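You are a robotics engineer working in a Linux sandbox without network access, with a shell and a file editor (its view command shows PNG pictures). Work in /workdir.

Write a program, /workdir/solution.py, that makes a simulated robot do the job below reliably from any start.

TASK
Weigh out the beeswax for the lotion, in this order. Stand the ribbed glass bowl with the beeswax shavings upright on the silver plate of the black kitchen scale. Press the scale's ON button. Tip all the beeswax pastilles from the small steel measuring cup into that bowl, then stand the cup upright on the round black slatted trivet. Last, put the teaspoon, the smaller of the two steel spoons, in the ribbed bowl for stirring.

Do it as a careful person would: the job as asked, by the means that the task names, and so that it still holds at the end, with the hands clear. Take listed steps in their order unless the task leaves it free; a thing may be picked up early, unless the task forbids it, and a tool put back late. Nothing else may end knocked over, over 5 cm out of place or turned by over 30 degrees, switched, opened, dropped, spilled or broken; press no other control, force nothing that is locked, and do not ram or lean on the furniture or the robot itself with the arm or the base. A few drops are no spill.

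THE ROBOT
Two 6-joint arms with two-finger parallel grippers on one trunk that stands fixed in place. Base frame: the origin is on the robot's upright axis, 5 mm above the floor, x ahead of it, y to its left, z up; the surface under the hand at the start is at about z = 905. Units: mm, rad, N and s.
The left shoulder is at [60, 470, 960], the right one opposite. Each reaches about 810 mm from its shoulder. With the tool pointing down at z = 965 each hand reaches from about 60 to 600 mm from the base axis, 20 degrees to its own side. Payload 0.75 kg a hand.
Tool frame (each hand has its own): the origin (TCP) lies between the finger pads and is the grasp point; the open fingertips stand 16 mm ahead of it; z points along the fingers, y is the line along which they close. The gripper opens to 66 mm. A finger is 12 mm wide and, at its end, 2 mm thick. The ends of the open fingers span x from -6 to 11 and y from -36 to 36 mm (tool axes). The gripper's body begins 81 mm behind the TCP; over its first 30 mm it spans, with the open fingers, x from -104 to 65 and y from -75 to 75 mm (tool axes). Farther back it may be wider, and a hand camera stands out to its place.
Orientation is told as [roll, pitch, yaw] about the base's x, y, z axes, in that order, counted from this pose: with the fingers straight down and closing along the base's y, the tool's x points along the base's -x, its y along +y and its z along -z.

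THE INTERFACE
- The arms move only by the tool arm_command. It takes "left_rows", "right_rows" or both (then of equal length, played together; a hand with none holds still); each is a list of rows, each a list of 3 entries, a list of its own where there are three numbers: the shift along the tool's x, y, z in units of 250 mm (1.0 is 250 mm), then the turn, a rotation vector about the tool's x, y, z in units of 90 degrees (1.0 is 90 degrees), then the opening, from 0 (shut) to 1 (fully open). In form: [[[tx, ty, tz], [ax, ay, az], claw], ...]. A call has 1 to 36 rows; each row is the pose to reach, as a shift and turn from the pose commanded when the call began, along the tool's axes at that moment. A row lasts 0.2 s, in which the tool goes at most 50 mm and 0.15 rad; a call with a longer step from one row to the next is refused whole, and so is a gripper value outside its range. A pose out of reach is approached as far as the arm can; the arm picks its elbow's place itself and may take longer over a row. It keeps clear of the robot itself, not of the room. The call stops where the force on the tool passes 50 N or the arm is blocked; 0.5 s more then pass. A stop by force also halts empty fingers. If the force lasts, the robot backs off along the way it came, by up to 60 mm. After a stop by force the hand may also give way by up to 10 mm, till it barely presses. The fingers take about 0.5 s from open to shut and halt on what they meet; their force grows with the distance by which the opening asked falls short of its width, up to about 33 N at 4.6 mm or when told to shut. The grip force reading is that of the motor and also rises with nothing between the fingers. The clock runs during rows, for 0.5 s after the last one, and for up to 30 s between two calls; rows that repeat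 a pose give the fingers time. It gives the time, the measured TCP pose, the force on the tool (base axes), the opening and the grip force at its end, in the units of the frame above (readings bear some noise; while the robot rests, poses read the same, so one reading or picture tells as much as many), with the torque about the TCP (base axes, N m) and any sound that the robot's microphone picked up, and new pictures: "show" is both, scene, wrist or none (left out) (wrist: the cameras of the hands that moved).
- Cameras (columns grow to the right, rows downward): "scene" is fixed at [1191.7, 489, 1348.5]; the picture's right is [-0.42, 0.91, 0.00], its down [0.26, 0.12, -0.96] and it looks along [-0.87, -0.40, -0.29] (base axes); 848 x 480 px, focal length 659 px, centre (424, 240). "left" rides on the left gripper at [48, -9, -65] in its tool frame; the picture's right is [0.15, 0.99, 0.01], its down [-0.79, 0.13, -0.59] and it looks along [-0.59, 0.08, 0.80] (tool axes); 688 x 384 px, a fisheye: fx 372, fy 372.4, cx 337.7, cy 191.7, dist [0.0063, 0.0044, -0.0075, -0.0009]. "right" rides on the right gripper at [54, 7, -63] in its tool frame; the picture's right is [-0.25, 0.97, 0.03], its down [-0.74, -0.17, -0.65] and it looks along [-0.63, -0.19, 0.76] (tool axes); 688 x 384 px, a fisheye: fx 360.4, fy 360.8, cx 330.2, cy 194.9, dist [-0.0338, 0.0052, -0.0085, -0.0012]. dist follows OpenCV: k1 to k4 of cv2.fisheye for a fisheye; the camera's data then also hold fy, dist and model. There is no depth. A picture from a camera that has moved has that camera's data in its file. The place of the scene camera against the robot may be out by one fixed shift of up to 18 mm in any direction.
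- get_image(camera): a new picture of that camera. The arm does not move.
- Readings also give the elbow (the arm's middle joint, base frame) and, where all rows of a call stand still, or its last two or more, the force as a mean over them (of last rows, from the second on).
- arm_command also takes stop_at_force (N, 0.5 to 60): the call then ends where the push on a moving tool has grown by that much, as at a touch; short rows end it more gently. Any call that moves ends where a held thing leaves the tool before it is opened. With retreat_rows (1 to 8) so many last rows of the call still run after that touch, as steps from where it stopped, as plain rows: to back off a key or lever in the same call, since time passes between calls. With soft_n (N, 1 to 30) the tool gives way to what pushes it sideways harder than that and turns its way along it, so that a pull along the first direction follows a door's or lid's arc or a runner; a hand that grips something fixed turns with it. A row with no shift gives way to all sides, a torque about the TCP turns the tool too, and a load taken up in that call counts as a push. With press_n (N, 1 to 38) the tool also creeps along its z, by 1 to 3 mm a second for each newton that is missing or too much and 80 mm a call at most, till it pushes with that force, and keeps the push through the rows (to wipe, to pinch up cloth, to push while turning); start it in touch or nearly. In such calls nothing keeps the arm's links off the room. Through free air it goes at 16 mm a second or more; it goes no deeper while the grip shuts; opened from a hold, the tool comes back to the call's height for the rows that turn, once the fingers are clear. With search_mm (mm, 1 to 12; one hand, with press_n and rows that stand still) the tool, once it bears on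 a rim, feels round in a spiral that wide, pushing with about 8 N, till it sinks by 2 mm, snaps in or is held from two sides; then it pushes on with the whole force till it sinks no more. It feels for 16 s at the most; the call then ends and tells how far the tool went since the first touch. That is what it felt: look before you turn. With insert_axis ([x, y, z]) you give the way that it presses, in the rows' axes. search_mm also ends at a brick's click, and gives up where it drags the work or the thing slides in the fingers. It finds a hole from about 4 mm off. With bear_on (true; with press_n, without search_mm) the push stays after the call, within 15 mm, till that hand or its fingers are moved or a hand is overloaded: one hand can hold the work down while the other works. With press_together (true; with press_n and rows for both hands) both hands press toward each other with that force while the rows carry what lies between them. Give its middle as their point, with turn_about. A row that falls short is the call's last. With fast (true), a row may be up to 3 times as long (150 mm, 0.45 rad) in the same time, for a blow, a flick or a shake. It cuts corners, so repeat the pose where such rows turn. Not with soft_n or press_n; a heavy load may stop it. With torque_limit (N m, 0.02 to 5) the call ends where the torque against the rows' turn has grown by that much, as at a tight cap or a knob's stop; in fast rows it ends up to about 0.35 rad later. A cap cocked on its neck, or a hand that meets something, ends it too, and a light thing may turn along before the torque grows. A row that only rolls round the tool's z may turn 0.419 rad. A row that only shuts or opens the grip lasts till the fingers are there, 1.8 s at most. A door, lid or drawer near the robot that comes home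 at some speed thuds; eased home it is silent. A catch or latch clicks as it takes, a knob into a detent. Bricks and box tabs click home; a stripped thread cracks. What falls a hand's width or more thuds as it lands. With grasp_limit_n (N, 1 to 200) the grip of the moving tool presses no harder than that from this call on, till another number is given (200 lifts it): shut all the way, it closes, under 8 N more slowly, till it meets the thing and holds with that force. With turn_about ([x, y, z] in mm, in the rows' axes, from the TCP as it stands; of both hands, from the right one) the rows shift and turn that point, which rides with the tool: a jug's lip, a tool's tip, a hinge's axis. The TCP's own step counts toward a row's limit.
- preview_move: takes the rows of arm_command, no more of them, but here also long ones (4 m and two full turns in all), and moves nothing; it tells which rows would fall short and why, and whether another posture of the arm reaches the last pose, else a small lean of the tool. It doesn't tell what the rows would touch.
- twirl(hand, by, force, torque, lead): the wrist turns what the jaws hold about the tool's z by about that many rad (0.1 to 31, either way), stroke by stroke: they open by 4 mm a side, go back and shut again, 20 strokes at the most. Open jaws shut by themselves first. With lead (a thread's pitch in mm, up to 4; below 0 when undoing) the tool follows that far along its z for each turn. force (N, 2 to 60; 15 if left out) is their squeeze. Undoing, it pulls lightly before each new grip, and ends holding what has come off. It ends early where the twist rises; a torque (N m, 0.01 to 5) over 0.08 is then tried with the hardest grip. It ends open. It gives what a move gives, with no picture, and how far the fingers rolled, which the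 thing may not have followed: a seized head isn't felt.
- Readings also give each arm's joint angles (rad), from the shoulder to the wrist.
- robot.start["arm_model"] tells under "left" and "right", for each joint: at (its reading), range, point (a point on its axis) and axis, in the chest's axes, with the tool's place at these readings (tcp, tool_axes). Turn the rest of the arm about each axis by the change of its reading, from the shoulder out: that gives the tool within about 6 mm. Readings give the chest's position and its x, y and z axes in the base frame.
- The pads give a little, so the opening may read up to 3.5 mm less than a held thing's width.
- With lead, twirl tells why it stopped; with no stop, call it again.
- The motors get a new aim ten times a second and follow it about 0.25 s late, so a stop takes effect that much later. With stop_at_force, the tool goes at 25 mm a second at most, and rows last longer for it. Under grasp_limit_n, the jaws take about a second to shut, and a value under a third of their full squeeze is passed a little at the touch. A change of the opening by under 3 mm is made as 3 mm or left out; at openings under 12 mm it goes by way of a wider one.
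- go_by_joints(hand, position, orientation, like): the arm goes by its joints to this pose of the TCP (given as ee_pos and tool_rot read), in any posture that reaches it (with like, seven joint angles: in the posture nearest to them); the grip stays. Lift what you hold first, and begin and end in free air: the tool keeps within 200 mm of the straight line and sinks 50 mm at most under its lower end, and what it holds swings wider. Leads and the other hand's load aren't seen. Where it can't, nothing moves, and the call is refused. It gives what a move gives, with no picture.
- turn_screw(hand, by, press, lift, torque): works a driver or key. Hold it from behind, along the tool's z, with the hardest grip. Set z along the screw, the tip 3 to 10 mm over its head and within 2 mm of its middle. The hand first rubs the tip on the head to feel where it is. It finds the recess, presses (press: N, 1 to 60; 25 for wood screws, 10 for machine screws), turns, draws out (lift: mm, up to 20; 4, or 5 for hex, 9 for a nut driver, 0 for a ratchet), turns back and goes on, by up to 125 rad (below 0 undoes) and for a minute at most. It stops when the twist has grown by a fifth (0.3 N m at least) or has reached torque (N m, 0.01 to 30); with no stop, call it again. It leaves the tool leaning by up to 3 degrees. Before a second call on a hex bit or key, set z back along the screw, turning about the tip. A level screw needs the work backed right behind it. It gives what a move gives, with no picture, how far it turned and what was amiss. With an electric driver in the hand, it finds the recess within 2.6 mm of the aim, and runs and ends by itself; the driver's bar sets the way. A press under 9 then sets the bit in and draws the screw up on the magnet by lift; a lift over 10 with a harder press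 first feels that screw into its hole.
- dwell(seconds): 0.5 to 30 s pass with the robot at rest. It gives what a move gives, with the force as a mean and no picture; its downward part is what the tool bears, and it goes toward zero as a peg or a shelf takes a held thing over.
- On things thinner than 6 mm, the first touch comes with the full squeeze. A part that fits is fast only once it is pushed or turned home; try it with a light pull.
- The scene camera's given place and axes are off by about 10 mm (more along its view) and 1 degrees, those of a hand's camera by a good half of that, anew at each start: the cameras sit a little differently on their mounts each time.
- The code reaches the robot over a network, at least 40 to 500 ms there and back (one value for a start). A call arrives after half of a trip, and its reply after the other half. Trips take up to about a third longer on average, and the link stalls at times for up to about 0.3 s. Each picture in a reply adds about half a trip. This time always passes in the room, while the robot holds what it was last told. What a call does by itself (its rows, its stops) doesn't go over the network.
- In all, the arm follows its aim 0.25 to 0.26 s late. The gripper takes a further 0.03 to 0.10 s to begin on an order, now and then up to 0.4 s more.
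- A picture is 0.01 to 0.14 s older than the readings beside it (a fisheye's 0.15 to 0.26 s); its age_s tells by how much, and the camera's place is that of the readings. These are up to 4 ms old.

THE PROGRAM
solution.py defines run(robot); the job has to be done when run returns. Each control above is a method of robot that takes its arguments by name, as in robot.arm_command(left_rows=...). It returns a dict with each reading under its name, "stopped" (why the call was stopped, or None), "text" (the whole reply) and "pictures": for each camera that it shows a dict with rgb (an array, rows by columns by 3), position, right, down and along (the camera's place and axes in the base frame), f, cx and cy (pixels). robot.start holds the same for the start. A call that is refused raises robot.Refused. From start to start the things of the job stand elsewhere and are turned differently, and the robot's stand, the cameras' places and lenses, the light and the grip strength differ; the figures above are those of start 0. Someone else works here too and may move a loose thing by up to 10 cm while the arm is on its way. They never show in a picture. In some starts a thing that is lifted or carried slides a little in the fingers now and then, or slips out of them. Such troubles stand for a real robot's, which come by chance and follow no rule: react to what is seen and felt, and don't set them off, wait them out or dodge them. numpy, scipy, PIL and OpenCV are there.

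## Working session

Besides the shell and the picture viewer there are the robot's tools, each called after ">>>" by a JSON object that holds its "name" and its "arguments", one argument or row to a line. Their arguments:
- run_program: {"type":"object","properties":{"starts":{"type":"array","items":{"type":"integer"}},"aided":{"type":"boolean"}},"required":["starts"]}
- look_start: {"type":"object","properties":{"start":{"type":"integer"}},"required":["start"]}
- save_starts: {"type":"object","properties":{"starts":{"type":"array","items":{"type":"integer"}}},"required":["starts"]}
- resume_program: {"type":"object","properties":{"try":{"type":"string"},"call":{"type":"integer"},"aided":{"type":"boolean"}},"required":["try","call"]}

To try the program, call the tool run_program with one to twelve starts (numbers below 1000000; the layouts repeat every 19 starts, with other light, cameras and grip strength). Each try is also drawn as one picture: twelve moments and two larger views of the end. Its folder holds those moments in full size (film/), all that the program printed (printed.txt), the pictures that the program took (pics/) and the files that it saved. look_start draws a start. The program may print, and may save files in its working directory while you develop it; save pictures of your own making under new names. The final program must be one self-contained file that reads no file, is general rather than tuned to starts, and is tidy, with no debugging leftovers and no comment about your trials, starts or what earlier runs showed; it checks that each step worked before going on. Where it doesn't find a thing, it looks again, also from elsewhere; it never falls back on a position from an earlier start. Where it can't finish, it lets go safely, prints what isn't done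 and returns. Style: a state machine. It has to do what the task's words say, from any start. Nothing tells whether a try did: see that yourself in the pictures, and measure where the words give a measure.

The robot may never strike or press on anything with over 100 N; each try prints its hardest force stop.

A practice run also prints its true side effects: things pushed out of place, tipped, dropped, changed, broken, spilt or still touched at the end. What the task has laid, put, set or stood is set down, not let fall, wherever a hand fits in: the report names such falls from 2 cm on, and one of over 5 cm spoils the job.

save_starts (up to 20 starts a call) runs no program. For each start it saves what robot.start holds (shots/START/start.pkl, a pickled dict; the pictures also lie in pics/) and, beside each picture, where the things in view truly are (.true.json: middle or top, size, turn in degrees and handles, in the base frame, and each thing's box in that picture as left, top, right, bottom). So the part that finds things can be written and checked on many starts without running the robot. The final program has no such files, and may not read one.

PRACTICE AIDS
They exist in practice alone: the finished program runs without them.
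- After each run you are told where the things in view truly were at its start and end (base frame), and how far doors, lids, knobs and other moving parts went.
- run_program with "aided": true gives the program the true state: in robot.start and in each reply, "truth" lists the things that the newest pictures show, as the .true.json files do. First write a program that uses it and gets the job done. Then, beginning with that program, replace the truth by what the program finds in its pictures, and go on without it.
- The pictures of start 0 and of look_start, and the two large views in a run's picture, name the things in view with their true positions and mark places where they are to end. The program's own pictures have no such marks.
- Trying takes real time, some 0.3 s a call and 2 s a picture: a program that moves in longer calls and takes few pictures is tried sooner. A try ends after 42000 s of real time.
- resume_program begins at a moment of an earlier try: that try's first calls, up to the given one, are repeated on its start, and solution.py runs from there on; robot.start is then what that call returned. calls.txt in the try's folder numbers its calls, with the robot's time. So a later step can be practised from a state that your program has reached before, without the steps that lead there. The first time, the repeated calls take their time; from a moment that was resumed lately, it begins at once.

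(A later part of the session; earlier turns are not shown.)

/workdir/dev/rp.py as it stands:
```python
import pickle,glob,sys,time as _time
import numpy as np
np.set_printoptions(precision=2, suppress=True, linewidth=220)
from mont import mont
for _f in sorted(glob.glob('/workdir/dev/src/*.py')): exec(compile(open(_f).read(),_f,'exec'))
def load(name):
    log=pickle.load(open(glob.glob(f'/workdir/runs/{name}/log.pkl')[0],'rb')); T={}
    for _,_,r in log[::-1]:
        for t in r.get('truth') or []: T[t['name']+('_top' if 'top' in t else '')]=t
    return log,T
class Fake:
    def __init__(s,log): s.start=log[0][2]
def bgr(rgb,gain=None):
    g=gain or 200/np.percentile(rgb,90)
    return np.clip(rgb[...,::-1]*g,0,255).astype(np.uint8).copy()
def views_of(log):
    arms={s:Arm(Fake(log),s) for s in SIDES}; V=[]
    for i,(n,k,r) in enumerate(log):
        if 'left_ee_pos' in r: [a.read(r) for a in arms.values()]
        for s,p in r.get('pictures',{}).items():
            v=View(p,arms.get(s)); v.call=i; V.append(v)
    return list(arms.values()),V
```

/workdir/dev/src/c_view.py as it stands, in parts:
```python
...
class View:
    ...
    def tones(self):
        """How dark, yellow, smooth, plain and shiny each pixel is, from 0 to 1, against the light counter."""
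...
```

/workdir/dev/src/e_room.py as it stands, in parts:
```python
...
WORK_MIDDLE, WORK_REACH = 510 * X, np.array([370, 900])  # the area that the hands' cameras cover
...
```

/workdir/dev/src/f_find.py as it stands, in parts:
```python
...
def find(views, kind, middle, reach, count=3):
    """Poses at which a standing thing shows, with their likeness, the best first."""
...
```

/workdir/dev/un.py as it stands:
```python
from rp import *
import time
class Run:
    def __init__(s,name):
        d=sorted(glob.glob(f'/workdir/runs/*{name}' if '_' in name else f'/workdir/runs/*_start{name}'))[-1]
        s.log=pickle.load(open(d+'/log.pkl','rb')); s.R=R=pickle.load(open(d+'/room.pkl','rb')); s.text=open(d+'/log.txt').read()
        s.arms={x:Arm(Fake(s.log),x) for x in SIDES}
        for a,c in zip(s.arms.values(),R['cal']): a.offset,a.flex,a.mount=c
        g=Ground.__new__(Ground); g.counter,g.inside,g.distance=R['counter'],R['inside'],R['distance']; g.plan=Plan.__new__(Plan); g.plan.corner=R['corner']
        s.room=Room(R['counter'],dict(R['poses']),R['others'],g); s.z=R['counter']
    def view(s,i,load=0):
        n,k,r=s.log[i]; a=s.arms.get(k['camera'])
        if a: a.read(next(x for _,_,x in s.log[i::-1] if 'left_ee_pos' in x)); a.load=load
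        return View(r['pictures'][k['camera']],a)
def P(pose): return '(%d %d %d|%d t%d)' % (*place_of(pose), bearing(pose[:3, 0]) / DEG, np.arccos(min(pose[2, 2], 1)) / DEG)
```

>>> {"name": "run_program", "arguments": {
  "starts": [29,34,35,36,37,26]
}}

```text
start 29: the program ran to its end; ended at 477 s after 276 calls; force stops 0; side effects: none; picture: runs/017_start29/film.png
truly, at the start (base frame, mm): ribbed glass bowl middle [620.0, 224.0, 956.0], turned 80.0 degrees; scale plate top [429.0, 374.0, 931.0], turned -92.0 degrees; scale power button middle [356.0, 423.0, 930.0], slid to -0.0 (shut 0.0, open 2.0); measuring cup middle [626.0, 509.0, 937.0], turned -168.0 degrees; trivet top [367.0, 616.0, 929.0], turned 61.0 degrees; teaspoon middle [321.0, 194.0, 917.0], turned -157.0 degrees; scale tare button middle [353.0, 329.0, 930.0], slid to -0.0 (shut 0.0, open 2.0); kitchen scale middle [407.0, 374.0, 921.0], turned -92.0 degrees; trivet middle [367.0, 616.0, 920.0], turned 61.0 degrees; tea towel middle [447.0, -564.0, 914.0], its own corners [[341.0, -736.0, 912.0], [346.0, -734.0, 914.0], [345.0, -727.0, 915.0], [344.0, -723.0, 917.0]], 26% lying open; timer dial middle [504.0, -338.0, 959.0], turned to 0.0 degrees (shut 0.0, open 355.0); spoon middle [396.0, -293.0, 920.0], turned 68.0 degrees; kitchen timer middle [504.0, -338.0, 928.0], turned -102.0 degrees; hot plate dial middle [567.0, 677.0, 979.0], turned to 0.0 degrees (shut 0.0, open 165.0); silicone spatula middle [604.0, -573.0, 917.0], turned 93.0 degrees; lotion jar lid middle [639.0, -326.0, 958.0], turned -47.0 degrees
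truly, at the end (base frame, mm): ribbed glass bowl middle [429.0, 369.0, 975.0], turned 77.0 degrees; scale power button middle [356.0, 423.0, 930.0], slid to -0.0 (shut 0.0, open 2.0); measuring cup middle [362.0, 578.0, 955.0], turned -99.0 degrees; trivet top [367.0, 616.0, 929.0], turned 61.0 degrees; teaspoon middle [448.0, 363.0, 985.0], turned 169.0 degrees; scale tare button middle [353.0, 329.0, 930.0], slid to -0.0 (shut 0.0, open 2.0); kitchen scale middle [407.0, 374.0, 921.0], turned -92.0 degrees; trivet middle [367.0, 616.0, 920.0], turned 61.0 degrees; tea towel middle [447.0, -564.0, 914.0], its own corners [[341.0, -736.0, 912.0], [346.0, -734.0, 914.0], [345.0, -727.0, 915.0], [344.0, -723.0, 917.0]], 26% lying open; timer dial middle [504.0, -338.0, 959.0], turned to 0.0 degrees (shut 0.0, open 355.0); kitchen timer middle [504.0, -338.0, 928.0], turned -102.0 degrees; spoon middle [396.0, -293.0, 920.0], turned 68.0 degrees; hot plate dial middle [567.0, 677.0, 979.0], turned to 0.0 degrees (shut 0.0, open 165.0); silicone spatula middle [604.0, -573.0, 917.0], turned 93.0 degrees; lotion jar lid middle [639.0, -326.0, 958.0], turned -47.0 degrees; left beater middle [720.0, -414.0, 1060.0], turned to 0.0 degrees (shut 0.0, open 360.0)
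truly, parts that move: scale power button slides from 0 (shut) to 2 (open) mm: -0 at the start, -0 to 1.5 on the way, -0 at the end; scale tare button slides from 0 (shut) to 2 (open) mm: -0 at the start, -0 to -0 on the way, -0 at the end; timer dial turns from 0 (shut) to 355 (open) degrees: 0 at the start, 0 to 0 on the way, 0 at the end; hot plate dial turns from 0 (shut) to 165 (open) degrees: 0 at the start, 0 to 0 on the way, 0 at the end; left beater turns from 0 (shut) to 360 (open) degrees: 0 at the start, 0 to 0 on the way, 0 at the end; right beater turns from 0 (shut) to 360 (open) degrees: -0 at the start, -0 to -0 on the way, -0 at the end; mixer switch slides from 0 (shut) to 9 (open) mm: -0 at the start, -0 to -0 on the way, -0 at the end; top island chest drawer slides from 0 (shut) to 475 (open) mm: 0 at the start, 0 to 0 on the way, 0 at the end
The job is done.
cpu 85

start 34: the program did not end by itself; ended at 72 s after 54 calls; force stops 0; side effects: none; picture: runs/017_start34/film.png
truly, at the start (base frame, mm): ribbed glass bowl middle [552.0, -376.0, 957.0], turned -84.0 degrees; scale plate top [411.0, 42.0, 931.0], turned -96.0 degrees; scale power button middle [342.0, 96.0, 931.0], slid to -0.0 (shut 0.0, open 2.0); measuring cup middle [666.0, -102.0, 938.0], turned 62.0 degrees; trivet top [442.0, -201.0, 930.0], turned 136.0 degrees; teaspoon middle [399.0, -356.0, 919.0], turned 6.0 degrees; coconut oil bowl middle [454.0, -469.0, 946.0], turned -84.0 degrees; coconut oil lump middle [443.0, -458.0, 925.0]; coconut oil lump middle [441.0, -490.0, 923.0]; coconut oil lump middle [469.0, -494.0, 923.0]; lavender bottle cap middle [507.0, -562.0, 972.0], turned -64.0 degrees; coconut oil lump middle [478.0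, -477.0, 924.0]; tea tree bottle cap middle [495.0, -625.0, 972.0], turned -71.0 degrees; pot holder middle [385.0, 291.0, 918.0], turned -75.0 degrees; lavender oil bottle middle [507.0, -562.0, 943.0], turned -64.0 degrees; tea tree oil bottle middle [495.0, -625.0, 943.0], turned -71.0 degrees
truly, at the end (base frame, mm): ribbed glass bowl middle [552.0, -376.0, 957.0], turned -84.0 degrees; scale plate top [411.0, 42.0, 931.0], turned -96.0 degrees; scale power button middle [342.0, 96.0, 931.0], slid to -0.0 (shut 0.0, open 2.0); measuring cup middle [666.0, -102.0, 938.0], turned 62.0 degrees; trivet top [442.0, -201.0, 930.0], turned 136.0 degrees; teaspoon middle [399.0, -356.0, 919.0], turned 6.0 degrees; coconut oil bowl middle [454.0, -469.0, 946.0], turned -84.0 degrees; coconut oil lump middle [443.0, -458.0, 925.0]; coconut oil lump middle [478.0, -477.0, 924.0]; coconut oil lump middle [469.0, -494.0, 923.0]; trivet middle [442.0, -201.0, 921.0], turned 136.0 degrees; lavender bottle cap middle [507.0, -562.0, 972.0], turned -64.0 degrees; shea butter bowl middle [599.0, -520.0, 946.0], turned -74.0 degrees; shea butter lump middle [585.0, -528.0, 925.0]; shea butter lump middle [617.0, -509.0, 927.0]; tea tree bottle cap middle [495.0, -625.0, 972.0], turned -71.0 degrees
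truly, parts that move: scale power button slides from 0 (shut) to 2 (open) mm: -0 at the start, -0 to -0 on the way, -0 at the end; hot plate dial turns from 0 (shut) to 165 (open) degrees: 0 at the start, 0 to 0 on the way, 0 at the end; scale tare button slides from 0 (shut) to 2 (open) mm: -0 at the start, -0 to -0 on the way, -0 at the end

start 35: the program ran to its end; ended at 712 s after 398 calls; force stops 0; side effects: none; picture: runs/017_start35/film.png
truly, at the start (base frame, mm): ribbed glass bowl middle [563.0, -411.0, 960.0], turned 1.0 degrees; scale plate top [420.0, -264.0, 935.0], turned -97.0 degrees; scale power button middle [352.0, -208.0, 934.0], slid to -0.0 (shut 0.0, open 2.0); measuring cup middle [748.0, -324.0, 941.0], turned -8.0 degrees; trivet top [381.0, -11.0, 933.0], turned -59.0 degrees; teaspoon middle [321.0, -407.0, 922.0], turned 4.0 degrees; coconut oil bowl middle [343.0, -522.0, 949.0], turned -95.0 degrees; coconut oil lump middle [333.0, -508.0, 928.0]; lavender bottle cap middle [380.0, -606.0, 976.0], turned -76.0 degrees; coconut oil lump middle [325.0, -540.0, 926.0]; coconut oil lump middle [364.0, -533.0, 928.0]; coconut oil lump middle [352.0, -548.0, 927.0]; tea tree bottle cap middle [320.0, -655.0, 976.0], turned -82.0 degrees; lavender oil bottle middle [380.0, -606.0, 947.0], turned -76.0 degrees; scale tare button middle [341.0, -302.0, 934.0], slid to -0.0 (shut 0.0, open 2.0); tea tree oil bottle middle [320.0, -655.0, 947.0], turned -82.0 degrees
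truly, at the end (base frame, mm): ribbed glass bowl middle [421.0, -264.0, 979.0], turned 139.0 degrees; scale power button middle [352.0, -208.0, 934.0], slid to -0.0 (shut 0.0, open 2.0); measuring cup middle [398.0, 27.0, 959.0], turned 66.0 degrees; trivet top [381.0, -11.0, 933.0], turned -59.0 degrees; teaspoon middle [423.0, -282.0, 988.0], turned 108.0 degrees; coconut oil bowl middle [343.0, -522.0, 949.0], turned -95.0 degrees; lavender bottle cap middle [380.0, -606.0, 976.0], turned -76.0 degrees; coconut oil lump middle [333.0, -508.0, 928.0]; coconut oil lump middle [325.0, -540.0, 926.0]; coconut oil lump middle [364.0, -533.0, 928.0]; coconut oil lump middle [352.0, -548.0, 927.0]; tea tree bottle cap middle [320.0, -655.0, 976.0], turned -82.0 degrees; lavender oil bottle middle [380.0, -606.0, 947.0], turned -76.0 degrees; scale tare button middle [341.0, -302.0, 934.0], slid to -0.0 (shut 0.0, open 2.0); tea tree oil bottle middle [320.0, -655.0, 947.0], turned -82.0 degrees; shea butter bowl middle [475.0, -598.0, 949.0], turned -85.0 degrees
truly, parts that move: scale power button slides from 0 (shut) to 2 (open) mm: -0 at the start, -0 to 1.4 on the way, -0 at the end; scale tare button slides from 0 (shut) to 2 (open) mm: -0 at the start, -0 to -0 on the way, -0 at the end; hot plate dial turns from 0 (shut) to 165 (open) degrees: 0 at the start, 0 to 0 on the way, 0 at the end; top island chest drawer slides from 0 (shut) to 475 (open) mm: 0 at the start, 0 to 0 on the way, 0 at the end
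The job is done.
cpu 116

start 36: the program ran to its end; ended at 453 s after 259 calls; force stops 0; side effects: none; picture: runs/017_start36/film.png
truly, at the start (base frame, mm): ribbed glass bowl middle [427.0, -677.0, 961.0], turned -96.0 degrees; scale plate top [392.0, -245.0, 936.0], turned -102.0 degrees; scale power button middle [329.0, -184.0, 936.0], slid to -0.0 (shut 0.0, open 2.0); measuring cup middle [561.0, -487.0, 942.0], turned -126.0 degrees; trivet top [356.0, -474.0, 934.0], turned 130.0 degrees; teaspoon middle [281.0, -630.0, 923.0], turned -6.0 degrees; trivet middle [356.0, -474.0, 925.0], turned 130.0 degrees; scale tare button middle [310.0, -276.0, 936.0], slid to -0.0 (shut 0.0, open 2.0); kitchen scale middle [370.0, -241.0, 926.0], turned -102.0 degrees; coconut oil bowl middle [311.0, -748.0, 951.0], turned -96.0 degrees; coconut oil lump middle [302.0, -734.0, 929.0]; coconut oil lump middle [332.0, -760.0, 929.0]; coconut oil lump middle [293.0, -765.0, 927.0]; coconut oil lump middle [320.0, -774.0, 928.0]; lavender bottle cap middle [304.0, -839.0, 977.0], turned -52.0 degrees; hot plate dial middle [582.0, -204.0, 984.0], turned to 0.0 degrees (shut 0.0, open 165.0)
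truly, at the end (base frame, mm): ribbed glass bowl middle [402.0, -250.0, 981.0], turned -83.0 degrees; scale plate top [392.0, -245.0, 936.0], turned -102.0 degrees; scale power button middle [329.0, -184.0, 936.0], slid to -0.0 (shut 0.0, open 2.0); measuring cup middle [313.0, -465.0, 960.0], turned 166.0 degrees; trivet top [356.0, -474.0, 934.0], turned 130.0 degrees; teaspoon middle [404.0, -268.0, 989.0], turned 101.0 degrees; trivet middle [356.0, -474.0, 925.0], turned 130.0 degrees; scale tare button middle [310.0, -276.0, 936.0], slid to -0.0 (shut 0.0, open 2.0); kitchen scale middle [370.0, -241.0, 926.0], turned -102.0 degrees; coconut oil bowl middle [311.0, -748.0, 951.0], turned -96.0 degrees; coconut oil lump middle [302.0, -734.0, 929.0]; coconut oil lump middle [332.0, -760.0, 929.0]; coconut oil lump middle [293.0, -765.0, 927.0]; coconut oil lump middle [320.0, -774.0, 928.0]; lavender bottle cap middle [304.0, -839.0, 977.0], turned -52.0 degrees; hot plate dial middle [582.0, -204.0, 984.0], turned to 0.0 degrees (shut 0.0, open 165.0)
truly, parts that move: scale power button slides from 0 (shut) to 2 (open) mm: -0 at the start, -0 to 1.5 on the way, -0 at the end; scale tare button slides from 0 (shut) to 2 (open) mm: -0 at the start, -0 to -0 on the way, -0 at the end; hot plate dial turns from 0 (shut) to 165 (open) degrees: 0 at the start, 0 to 0 on the way, 0 at the end; top island chest drawer slides from 0 (shut) to 475 (open) mm: 0 at the start, 0 to 0 on the way, 0 at the end; second island chest drawer slides from 0 (shut) to 475 (open) mm: 0 at the start, 0 to 0 on the way, 0 at the end; left island cupboard door turns from 0 (shut) to 108 (open) degrees: 0 at the start, 0 to 0 on the way, 0 at the end
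The job is done.
cpu 86

start 37: the program ran to its end; ended at 605 s after 332 calls; force stops 0; side effects: none; picture: runs/017_start37/film.png
truly, at the start (base frame, mm): ribbed glass bowl middle [531.0, -173.0, 950.0], turned -91.0 degrees; scale plate top [466.0, -14.0, 925.0], turned -93.0 degrees; scale power button middle [394.0, 37.0, 925.0], slid to -0.0 (shut 0.0, open 2.0); measuring cup middle [651.0, 131.0, 931.0], turned 78.0 degrees; trivet top [419.0, 241.0, 923.0], turned 5.0 degrees; teaspoon middle [335.0, -239.0, 912.0], turned 84.0 degrees; tea tree bottle cap middle [486.0, -390.0, 966.0], turned -114.0 degrees; pot holder middle [438.0, 451.0, 911.0], turned -97.0 degrees; lavender bottle cap middle [464.0, -335.0, 966.0], turned -73.0 degrees; tea tree oil bottle middle [486.0, -390.0, 937.0], turned -114.0 degrees; spoon middle [393.0, -644.0, 914.0], turned 54.0 degrees; coconut oil bowl middle [422.0, -254.0, 940.0], turned -91.0 degrees; coconut oil lump middle [445.0, -264.0, 918.0]; coconut oil lump middle [412.0, -241.0, 918.0]; trivet middle [419.0, 241.0, 914.0], turned 5.0 degrees; timer dial middle [507.0, -695.0, 953.0], turned to 0.0 degrees (shut 0.0, open 355.0)
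truly, at the end (base frame, mm): ribbed glass bowl middle [469.0, -14.0, 970.0], turned -60.0 degrees; scale plate top [466.0, -14.0, 925.0], turned -93.0 degrees; scale power button middle [394.0, 37.0, 925.0], slid to -0.0 (shut 0.0, open 2.0); measuring cup middle [387.0, 269.0, 949.0], turned 132.0 degrees; trivet top [419.0, 241.0, 923.0], turned 5.0 degrees; teaspoon middle [489.0, -6.0, 981.0], turned -142.0 degrees; tea tree bottle cap middle [486.0, -390.0, 966.0], turned -114.0 degrees; lavender bottle cap middle [464.0, -335.0, 966.0], turned -73.0 degrees; pot holder middle [438.0, 451.0, 911.0], turned -97.0 degrees; tea tree oil bottle middle [486.0, -390.0, 937.0], turned -114.0 degrees; lavender oil bottle middle [464.0, -335.0, 937.0], turned -73.0 degrees; spoon middle [393.0, -644.0, 914.0], turned 54.0 degrees; coconut oil bowl middle [424.0, -254.0, 940.0], turned -92.0 degrees; coconut oil lump middle [435.0, -279.0, 917.0]; coconut oil lump middle [446.0, -264.0, 918.0]; coconut oil lump middle [414.0, -241.0, 918.0]
truly, parts that move: scale power button slides from 0 (shut) to 2 (open) mm: -0 at the start, -0 to 1.5 on the way, -0 at the end; timer dial turns from 0 (shut) to 355 (open) degrees: 0 at the start, 0 to 0 on the way, 0 at the end; hot plate dial turns from 0 (shut) to 165 (open) degrees: 0 at the start, 0 to 0 on the way, 0 at the end; scale tare button slides from 0 (shut) to 2 (open) mm: -0 at the start, -0 to -0 on the way, -0 at the end; top island chest drawer slides from 0 (shut) to 475 (open) mm: 0 at the start, 0 to 0 on the way, 0 at the end; second island chest drawer slides from 0 (shut) to 475 (open) mm: 0 at the start, 0 to 0 on the way, 0 at the end
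The job is done.
cpu 94

start 26: the program did not end by itself; ended at 113 s after 62 calls; force stops 0; side effects: none; picture: runs/017_start26/film.png
truly, at the start (base frame, mm): ribbed glass bowl middle [484.0, -104.0, 958.0], turned -88.0 degrees; scale plate top [418.0, 79.0, 933.0], turned -102.0 degrees; scale power button middle [356.0, 140.0, 933.0], slid to -0.0 (shut 0.0, open 2.0); measuring cup middle [661.0, 98.0, 939.0], turned -56.0 degrees; trivet top [391.0, 320.0, 931.0], turned -9.0 degrees; teaspoon middle [343.0, -65.0, 921.0], turned 12.0 degrees; tea tree bottle cap middle [398.0, -337.0, 974.0], turned -96.0 degrees; pot holder middle [378.0, 554.0, 919.0], turned -86.0 degrees; tea tree oil bottle middle [398.0, -337.0, 945.0], turned -96.0 degrees; spoon middle [384.0, -601.0, 922.0], turned 38.0 degrees; lavender bottle cap middle [423.0, -286.0, 974.0], turned -68.0 degrees; trivet middle [391.0, 320.0, 922.0], turned -9.0 degrees; lavender oil bottle middle [423.0, -286.0, 945.0], turned -68.0 degrees; timer dial middle [492.0, -627.0, 961.0], turned to 0.0 degrees (shut 0.0, open 355.0); hot plate dial middle [566.0, 387.0, 981.0], turned to 0.0 degrees (shut 0.0, open 165.0); kitchen timer middle [492.0, -627.0, 931.0], turned -103.0 degrees
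truly, at the end (base frame, mm): ribbed glass bowl middle [484.0, -104.0, 958.0], turned -88.0 degrees; scale plate top [418.0, 79.0, 933.0], turned -102.0 degrees; scale power button middle [356.0, 140.0, 933.0], slid to -0.0 (shut 0.0, open 2.0); measuring cup middle [661.0, 98.0, 939.0], turned -56.0 degrees; trivet top [391.0, 320.0, 931.0], turned -9.0 degrees; teaspoon middle [343.0, -65.0, 921.0], turned 12.0 degrees; coconut oil bowl middle [380.0, -191.0, 948.0], turned -88.0 degrees; shea butter bowl middle [521.0, -251.0, 948.0], turned -78.0 degrees; lavender bottle cap middle [423.0, -286.0, 974.0], turned -68.0 degrees; coconut oil lump middle [403.0, -200.0, 926.0]; shea butter lump middle [523.0, -224.0, 923.0]; shea butter lump middle [504.0, -235.0, 924.0]; coconut oil lump middle [393.0, -216.0, 925.0]; shea butter lump middle [521.0, -240.0, 923.0]; shea butter lump middle [540.0, -241.0, 928.0]; shea butter lump middle [507.0, -258.0, 927.0]
truly, parts that move: scale power button slides from 0 (shut) to 2 (open) mm: -0 at the start, -0 to -0 on the way, -0 at the end; timer dial turns from 0 (shut) to 355 (open) degrees: 0 at the start, 0 to 0 on the way, 0 at the end; hot plate dial turns from 0 (shut) to 165 (open) degrees: 0 at the start, 0 to 0 on the way, 0 at the end; scale tare button slides from 0 (shut) to 2 (open) mm: -0 at the start, -0 to -0 on the way, -0 at the end
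```

```bash
cd /workdir; for s in 34 26; do tail -3 runs/017_start$s/printed.txt; tail -2 runs/017_start$s/log.txt | cut -c1-140; done; cat /sys/fs/cgroup/memory.events /sys/fs/cgroup/memory.max /sys/fs/cgroup/memory.peak 2>/dev/null; dmesg 2>/dev/null | tail -3; free -m
cat > dev/sm.sh <<'E'
for d in /workdir/runs/$1*; do echo "== $(basename $d) $(grep -o 'counter.*' $d/log.txt | tail -1)"; grep -E '^[A-Z_]+:|STOPPED|REFUSED|Error|heard: [^c]|Not done|stands|True$' $d/log.txt | grep -v '() True' | cut -c1-130; grep -E 'grasp|is_under|offset|spoon score' $d/log.txt | sed -E 's/^[0-9]+ +//; s/is_under [a-z]+ (True|False)/u/; s/ slant /\//; s/ cost / c/; s/ clutter / k/; s/grasp //; s/offset //; s/\. / /g; s/\.\]/]/; s/ +/ /g; s/\[ /[/' | tr '\n' ';'; echo; done
E
sh dev/sm.sh 017
```

```text
51   see teaspoon l16 0.54(394 -363 910|5 t0) 0.39(556 135 909|-82 t0) 0.39(471 -316 910|-126 t0)
54   see teaspoon r1 0.55(391 -361 910|5 t0) 0.37(485 -344 910|-165 t0) 0.35(410 -317 910|-54 t0)
58   see bowl l16 0.61(481 -102 912|0 t0) 0.41(464 -113 930|1 t0) 0.17(796 -404 931|0 t0)
62   see bowl r1 0.48(481 -101 911|1 t0) 0.37(471 -104 931|0 t0)
               total        used        free      shared  buff/cache   available
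Mem:            3983         326        3601          13         277        3657
Swap:              0           0           0
== 017_start26 counter 911.9 misfit 0.32 cross 3/36

== 017_start29 counter 911.3 misfit 0.32 cross 4/58
bowl left/20 c0.0 k91;u 0.57 [1 2 -0];[7 -5 1];cup left/30 c0.1 k66;u 0.57 [-1 -1 2];[1 2 0];teaspoon left/10 c0.4 k166;u 0.61 [-1 0 -1];spoon score 0.57;[4 -4 0];[2 2 0];
== 017_start34 counter 910.0 misfit 0.40 cross 4/33

== 017_start35 counter 915.4 misfit 0.28 cross 9/58
SWITCH_ON: the scale is not where it was
TAKE_CUP: the bowl has turned up elsewhere
The bowl stands 154 mm off the middle of the scale.
bowl right/14 c0.0 k95;u 0.64 [0 0 1];[3 -0 0];cup right/35 c0.6 k35;u 0.49 [-0 -1 2];[1 1 0];teaspoon right/0 c0.7 k104;u 0.66 [-0 -0 1];spoon score 0.55;[-117 98 -19];[0 1 0];bowl right/14 c0.0 k130;u 0.56 [-1 -2 -2];[5 -0 1];[6 -0 0];[1 1 0];
== 017_start36 counter 917.7 misfit 0.44 cross 0/43
bowl right/14 c0.0 k90;u 0.66 [-2 4 -0];[1 -1 1];cup right/20 c0.0 k56;u 0.59 [-2 1 2];[-3 -3 0];teaspoon right/0 c0.3 k141;u 0.70 [-2 -1 -3];spoon score 0.58;[13 -5 0];[-1 -1 0];
== 017_start37 counter 903.8 misfit 0.27 cross 3/16
bowl right/24 c0.0 k96;u 0.60 [-1 -0 0];[4 4 1];cup left/45 c1.6 k53;u 0.53 [0 0 -1];cup left/30 c0.1 k77;u 0.54 [-2 1 2];[-2 -4 0];teaspoon right/12 c2.3 k107;u 0.52 [-0 3 -1];teaspoon right/10 c0.2 k186;u 0.49 [0 -2 -1];spoon score 0.70;[6 1 1];[-3 -2 -0];
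```

```bash
cd /workdir/dev; python - <<'E'
from un import *
import resource
r=Run('35'); V=[r.view(i) for i,l in enumerate(r.log) if l[0]=='get_image'][:16]; m=lambda:resource.getrusage(0).ru_maxrss//1024
a=m(); t=time.time(); find(V,'teaspoon',WORK_MIDDLE+r.z*Z,WORK_REACH,8); print(a,m(),time.time()-t,V[0].tones.dtype)
E
grep -E 'see (bowl|scale)|^[A-Z]|->' ../runs/017_start35/log.txt | sed -n '13,$p' | cut -c1-85 | sed 's/ t=.*//; s/ t0//g'
```

```text
746 746 5.43200945854187 float32
114   see bowl r1 0.62(419 -265 934|1) 0.35(434 -268 915|1) 0.29(431 -248 915|-
114   see scale r1 0.52(415 -265 934|-7) 0.21(376 -265 934|-176) 0.15(420 -232 
114 CHECK_BOWL -> SWITCH_ON
117   see scale r1 0.58(416 -265 934|-7) 0.24(407 -241 934|59) 0.23(375 -269 93
120   see scale r1 0.29(415 -266 933|-12) 0.23(328 -138 934|109) 0.17(375 -251 
SWITCH_ON: the scale is not where it was
123   see scale r1 0.57(416 -265 934|-7) 0.28(401 -239 934|76) 0.25(375 -269 93
126   see scale r1 0.31(415 -267 934|-12) 0.17(375 -252 934|160) 0.15(401 -298 
142 SWITCH_ON -> SWITCH_ON
145   see scale r1 0.61(415 -264 934|-7) 0.29(398 -284 934|-78) 0.27(373 -277 9
145 SWITCH_ON -> TAKE_CUP
155   see bowl r1 
158   see bowl r1 0.42(298 -173 934|-1) 0.39(296 -166 915|-1)
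161   see bowl r1 
164   see bowl r1 0.46(296 -165 915|1) 0.43(303 -159 934|0)
214   see bowl l16 0.56(298 -161 915|0) 0.54(296 -161 915|-1) 0.29(165 -882 934
217   see bowl r1 0.52(294 -162 915|-1) 0.37(296 -170 934|-2)
TAKE_CUP: the bowl has turned up elsewhere
227   see bowl r1 0.54(294 -162 915|-2) 0.38(296 -170 934|-2)
245 TAKE_CUP -> POUR
258 POUR -> STAND_CUP
279 STAND_CUP -> CHECK_CUP
285 CHECK_CUP -> TAKE_TEASPOON
291   see bowl r1 0.55(293 -162 915|-2) 0.40(296 -170 934|1)
310 TAKE_TEASPOON -> LAY_TEASPOON
329 LAY_TEASPOON -> CHECK_TEASPOON
332   see bowl r1 0.54(295 -165 915|2) 0.39(297 -174 934|2)
332 CHECK_TEASPOON -> REVIEW
335   see bowl r1 0.57(297 -164 915|0) 0.33(297 -164 934|2)
335   see scale r1 0.43(415 -262 934|-5) 0.14(279 -180 934|-130) 0.13(300 -138 
The bowl stands 154 mm off the middle of the scale.
338   see scale r1 0.61(415 -264 934|-5) 0.27(374 -266 934|-174) 0.21(393 -297 
341 REVIEW -> TAKE_BOWL
344   see bowl r1 0.54(295 -165 915|0) 0.40(295 -169 934|-1)
347   see scale r1 0.73(417 -264 934|-7) 0.21(374 -264 934|-176) 0.15(409 -303 
351   see bowl r1 0.54(300 -164 915|0) 0.35(284 -169 934|3)
364 TAKE_BOWL -> STAND_BOWL
385 STAND_BOWL -> CHECK_BOWL
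388   see bowl r1 0.61(420 -264 934|0) 0.34(435 -266 915|0) 0.24(383 -252 934|0
388   see scale r1 0.52(416 -264 934|-7) 0.19(376 -257 934|166) 0.17(417 -293 9
388 CHECK_BOWL -> REVIEW
391   see bowl r1 0.61(421 -264 934|2) 0.35(435 -261 915|3)
391   see scale r1 0.52(415 -264 934|-7) 0.19(378 -258 934|168) 0.15(424 -221 9
394   see scale r1 0.56(416 -264 934|-6) 0.20(377 -247 934|159) 0.19(401 -227 9
397 REVIEW -> DONE
The job is done.
```

```bash
cd /workdir; wc dev/src/*.py; ls runs | tail -20; free -m; cat dev/build.sh; cat dev/spy.py dev/wrap.py
```

```text
  129   502  3691 dev/src/a_base.py
  250  1374 11957 dev/src/b_arm.py
  143   716  6325 dev/src/c_view.py
  123   722  6576 dev/src/d_calib.py
  115   722  5513 dev/src/e_room.py
  173  1180  9081 dev/src/f_find.py
  256  1869 13559 dev/src/g_plan.py
  189  1256 10202 dev/src/h_eyes.py
  303  1161 11851 dev/src/i_job.py
 1681  9502 78755 total
012_start0
013_start0
014_start20
014_start27
014_start31
015_start19
015_start21
015_start22
015_start23
015_start24
015_start25
015_start26
015_start28
016_start19
017_start26
017_start29
017_start34
017_start35
017_start36
017_start37
               total        used        free      shared  buff/cache   available
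Mem:            3983         361        3402          13         440        3622
Swap:              0           0           0
cd /workdir; cat dev/src/*.py dev/spy.py dev/wrap.py > solution.py; python -m py_compile solution.py


# ---- development logging
def _p(pose): return '(%d %d %d|%d t%d)' % (*place_of(pose), bearing(pose[:3, 0]) / DEG, np.arccos(min(pose[2, 2], 1)) / DEG)
def _spy(cls, name, after):
    f = getattr(cls, name)
    def g(s, *a, **k):
        r = f(s, *a, **k); t = after(s, r, *a)
        if t: print(len(REC.log) - 1, t)
        return r
    setattr(cls, name, g)
_spy(Eyes, 'standing', lambda s, r, views, kind, *a: f'  see {kind} {views[0].arm.side[0]}{len(views)} ' + ' '.join('%.2f%s' % (c, _p(p)) for p, c in sorted(r, key=lambda o: -o[1])[:3]))
_spy(Eyes, 'grip_on', lambda s, r, name, arm, g: f'  held {name} gap {arm.gap} {_p(arm.pose @ inverse(r))} turned {(rotvec_between(inverse(g[1]), inverse(r)) / DEG).round()} ' + ('KEPT' if r is g[0] else ''))
for _n in ('has_moved', 'scale_is_on', 'cup_is_empty', 'spoon_is_in_bowl'): _spy(Eyes, _n, lambda s, r, *a, n=_n: f'  {n} {a} {r}')
_spy(Eyes, 'locate_pair', lambda s, r, a, b: f'  offset {place_of(s.room.poses[a] - s.room.poses[b]).round()}')
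_spy(Calibration, 'update', lambda s, r, v: f'  counter {r:.1f} misfit {np.median(np.abs(s.misfit(s.values))):.2f} cross {sum(m[0].arm is not m[1].arm for m in s.matches)}/{len(s.matches)}')
def _map(s, r):
    g = s.room.ground; _pickle.dump((s.room.counter, s.room.poses, s.room.others, g, [(a.offset, a.flex, a.mount) for a in s.arms]), open('room.pkl', 'wb')) if 0 else None
    _pickle.dump(dict(counter=s.room.counter, poses=s.room.poses, others=s.room.others, inside=g.inside, distance=g.distance, corner=g.plan.corner, cal=[(a.offset, a.flex, a.mount) for a in s.arms], calls=len(REC.log)), open('room.pkl', 'wb'))
    return '  others ' + ' '.join(_p(p) for _, p in s.room.others)
_spy(Eyes, 'survey', _map)
for _s in State:
    if _s is not State.DONE: _spy(Job, _s.name.lower(), lambda s, r, n=_s.name: f'{n} -> {r.name} t={REC.log[-1][2].get("time_s")} cpu={_time.process_time():.0f}')
_grasp = Job.grasp
def _g(s, arm, name, grip):
    t = s.room.poses[name] @ grip
    print(len(REC.log) - 1, f'  grasp {name} {arm.side} slant {np.arccos(-t[2, 2]) / DEG:.0f} cost {stand_cost(arm, s.room, name, s.room.poses[name], grip):.1f} clutter {s.room.ground.clearance(carry(t, GRIPPER)):.0f}'); _grasp(s, arm, name, grip)
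Job.grasp = _g
_refine = refine
def refine(*a):
    global _last
    _last = _refine(*a); return _last
_spy(Eyes, 'is_under', lambda s, r, n, a: f'  is_under {n} {r} {_last[1]:.2f} {place_of(_last[0] - s.room.poses[n]).round()}')
_spy(Eyes, 'spoon_is_in_bowl', lambda s, r: f'  spoon score {_last[1]:.2f}')


# ---- development wrapper
import sys as _sys, pickle as _pickle, traceback as _tb, time as _time
np.set_printoptions(precision=2, suppress=True, linewidth=220)
TRUTH = {}
class _Rec:
    def __init__(s, robot):
        s._r = robot; s.start = robot.start; s.Refused = robot.Refused; s.log = [('start', {}, robot.start)]; s._t(robot.start)
        for c in ('scene', 'left', 'right'):
            if c not in s.start['pictures']:
                r = robot.get_image(camera=c); s.start['pictures'].update(r['pictures']); s._t(r)
    def _t(s, r):
        for t in r.get('truth') or []:
            n = t['name'] + ('_top' if 'top' in t else ''); o = TRUTH.get(n); TRUTH[n] = t
            if o and 'centre' in t and 'centre' in o and norm(np.subtract(o['centre'], t['centre'])) > 4 and not any(w in n for w in ('beeswax', 'pastille', 'shaving')): print('   MOVED', len(s.log) - 1, n, o['centre'], t['centre'])
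    def __getattr__(s, n):
        f = getattr(s._r, n)
        def g(**k):
            try: r = f(**k)
            except s.Refused as e:
                s.log.append((n, k, {'refused': str(e)})); print('   REFUSED', n, e); raise
            s.log.append((n, k, r)); s._t(r)
            if r.get('stopped'): print('   STOPPED call', len(s.log) - 1, r['stopped'])
            for l in r.get('text', '').splitlines():
                if 'sound' in l or 'heard' in l: print('   call', len(s.log) - 1, l)
            return r
        return g
_run = run
def run(robot):
    out = _sys.stdout; _sys.stdout = open('log.txt', 'w', buffering=1); rec = _Rec(robot); globals()['REC'] = rec
    try: _run(rec)
    except Exception: _tb.print_exc(file=_sys.stdout)
    finally:
        print('cpu', round(_time.process_time()))
        _pickle.dump(rec.log, open('log.pkl', 'wb')); _sys.stdout.close(); _sys.stdout = out
        print(''.join(l[:150] for l in open('log.txt').readlines()[-2:]))
```

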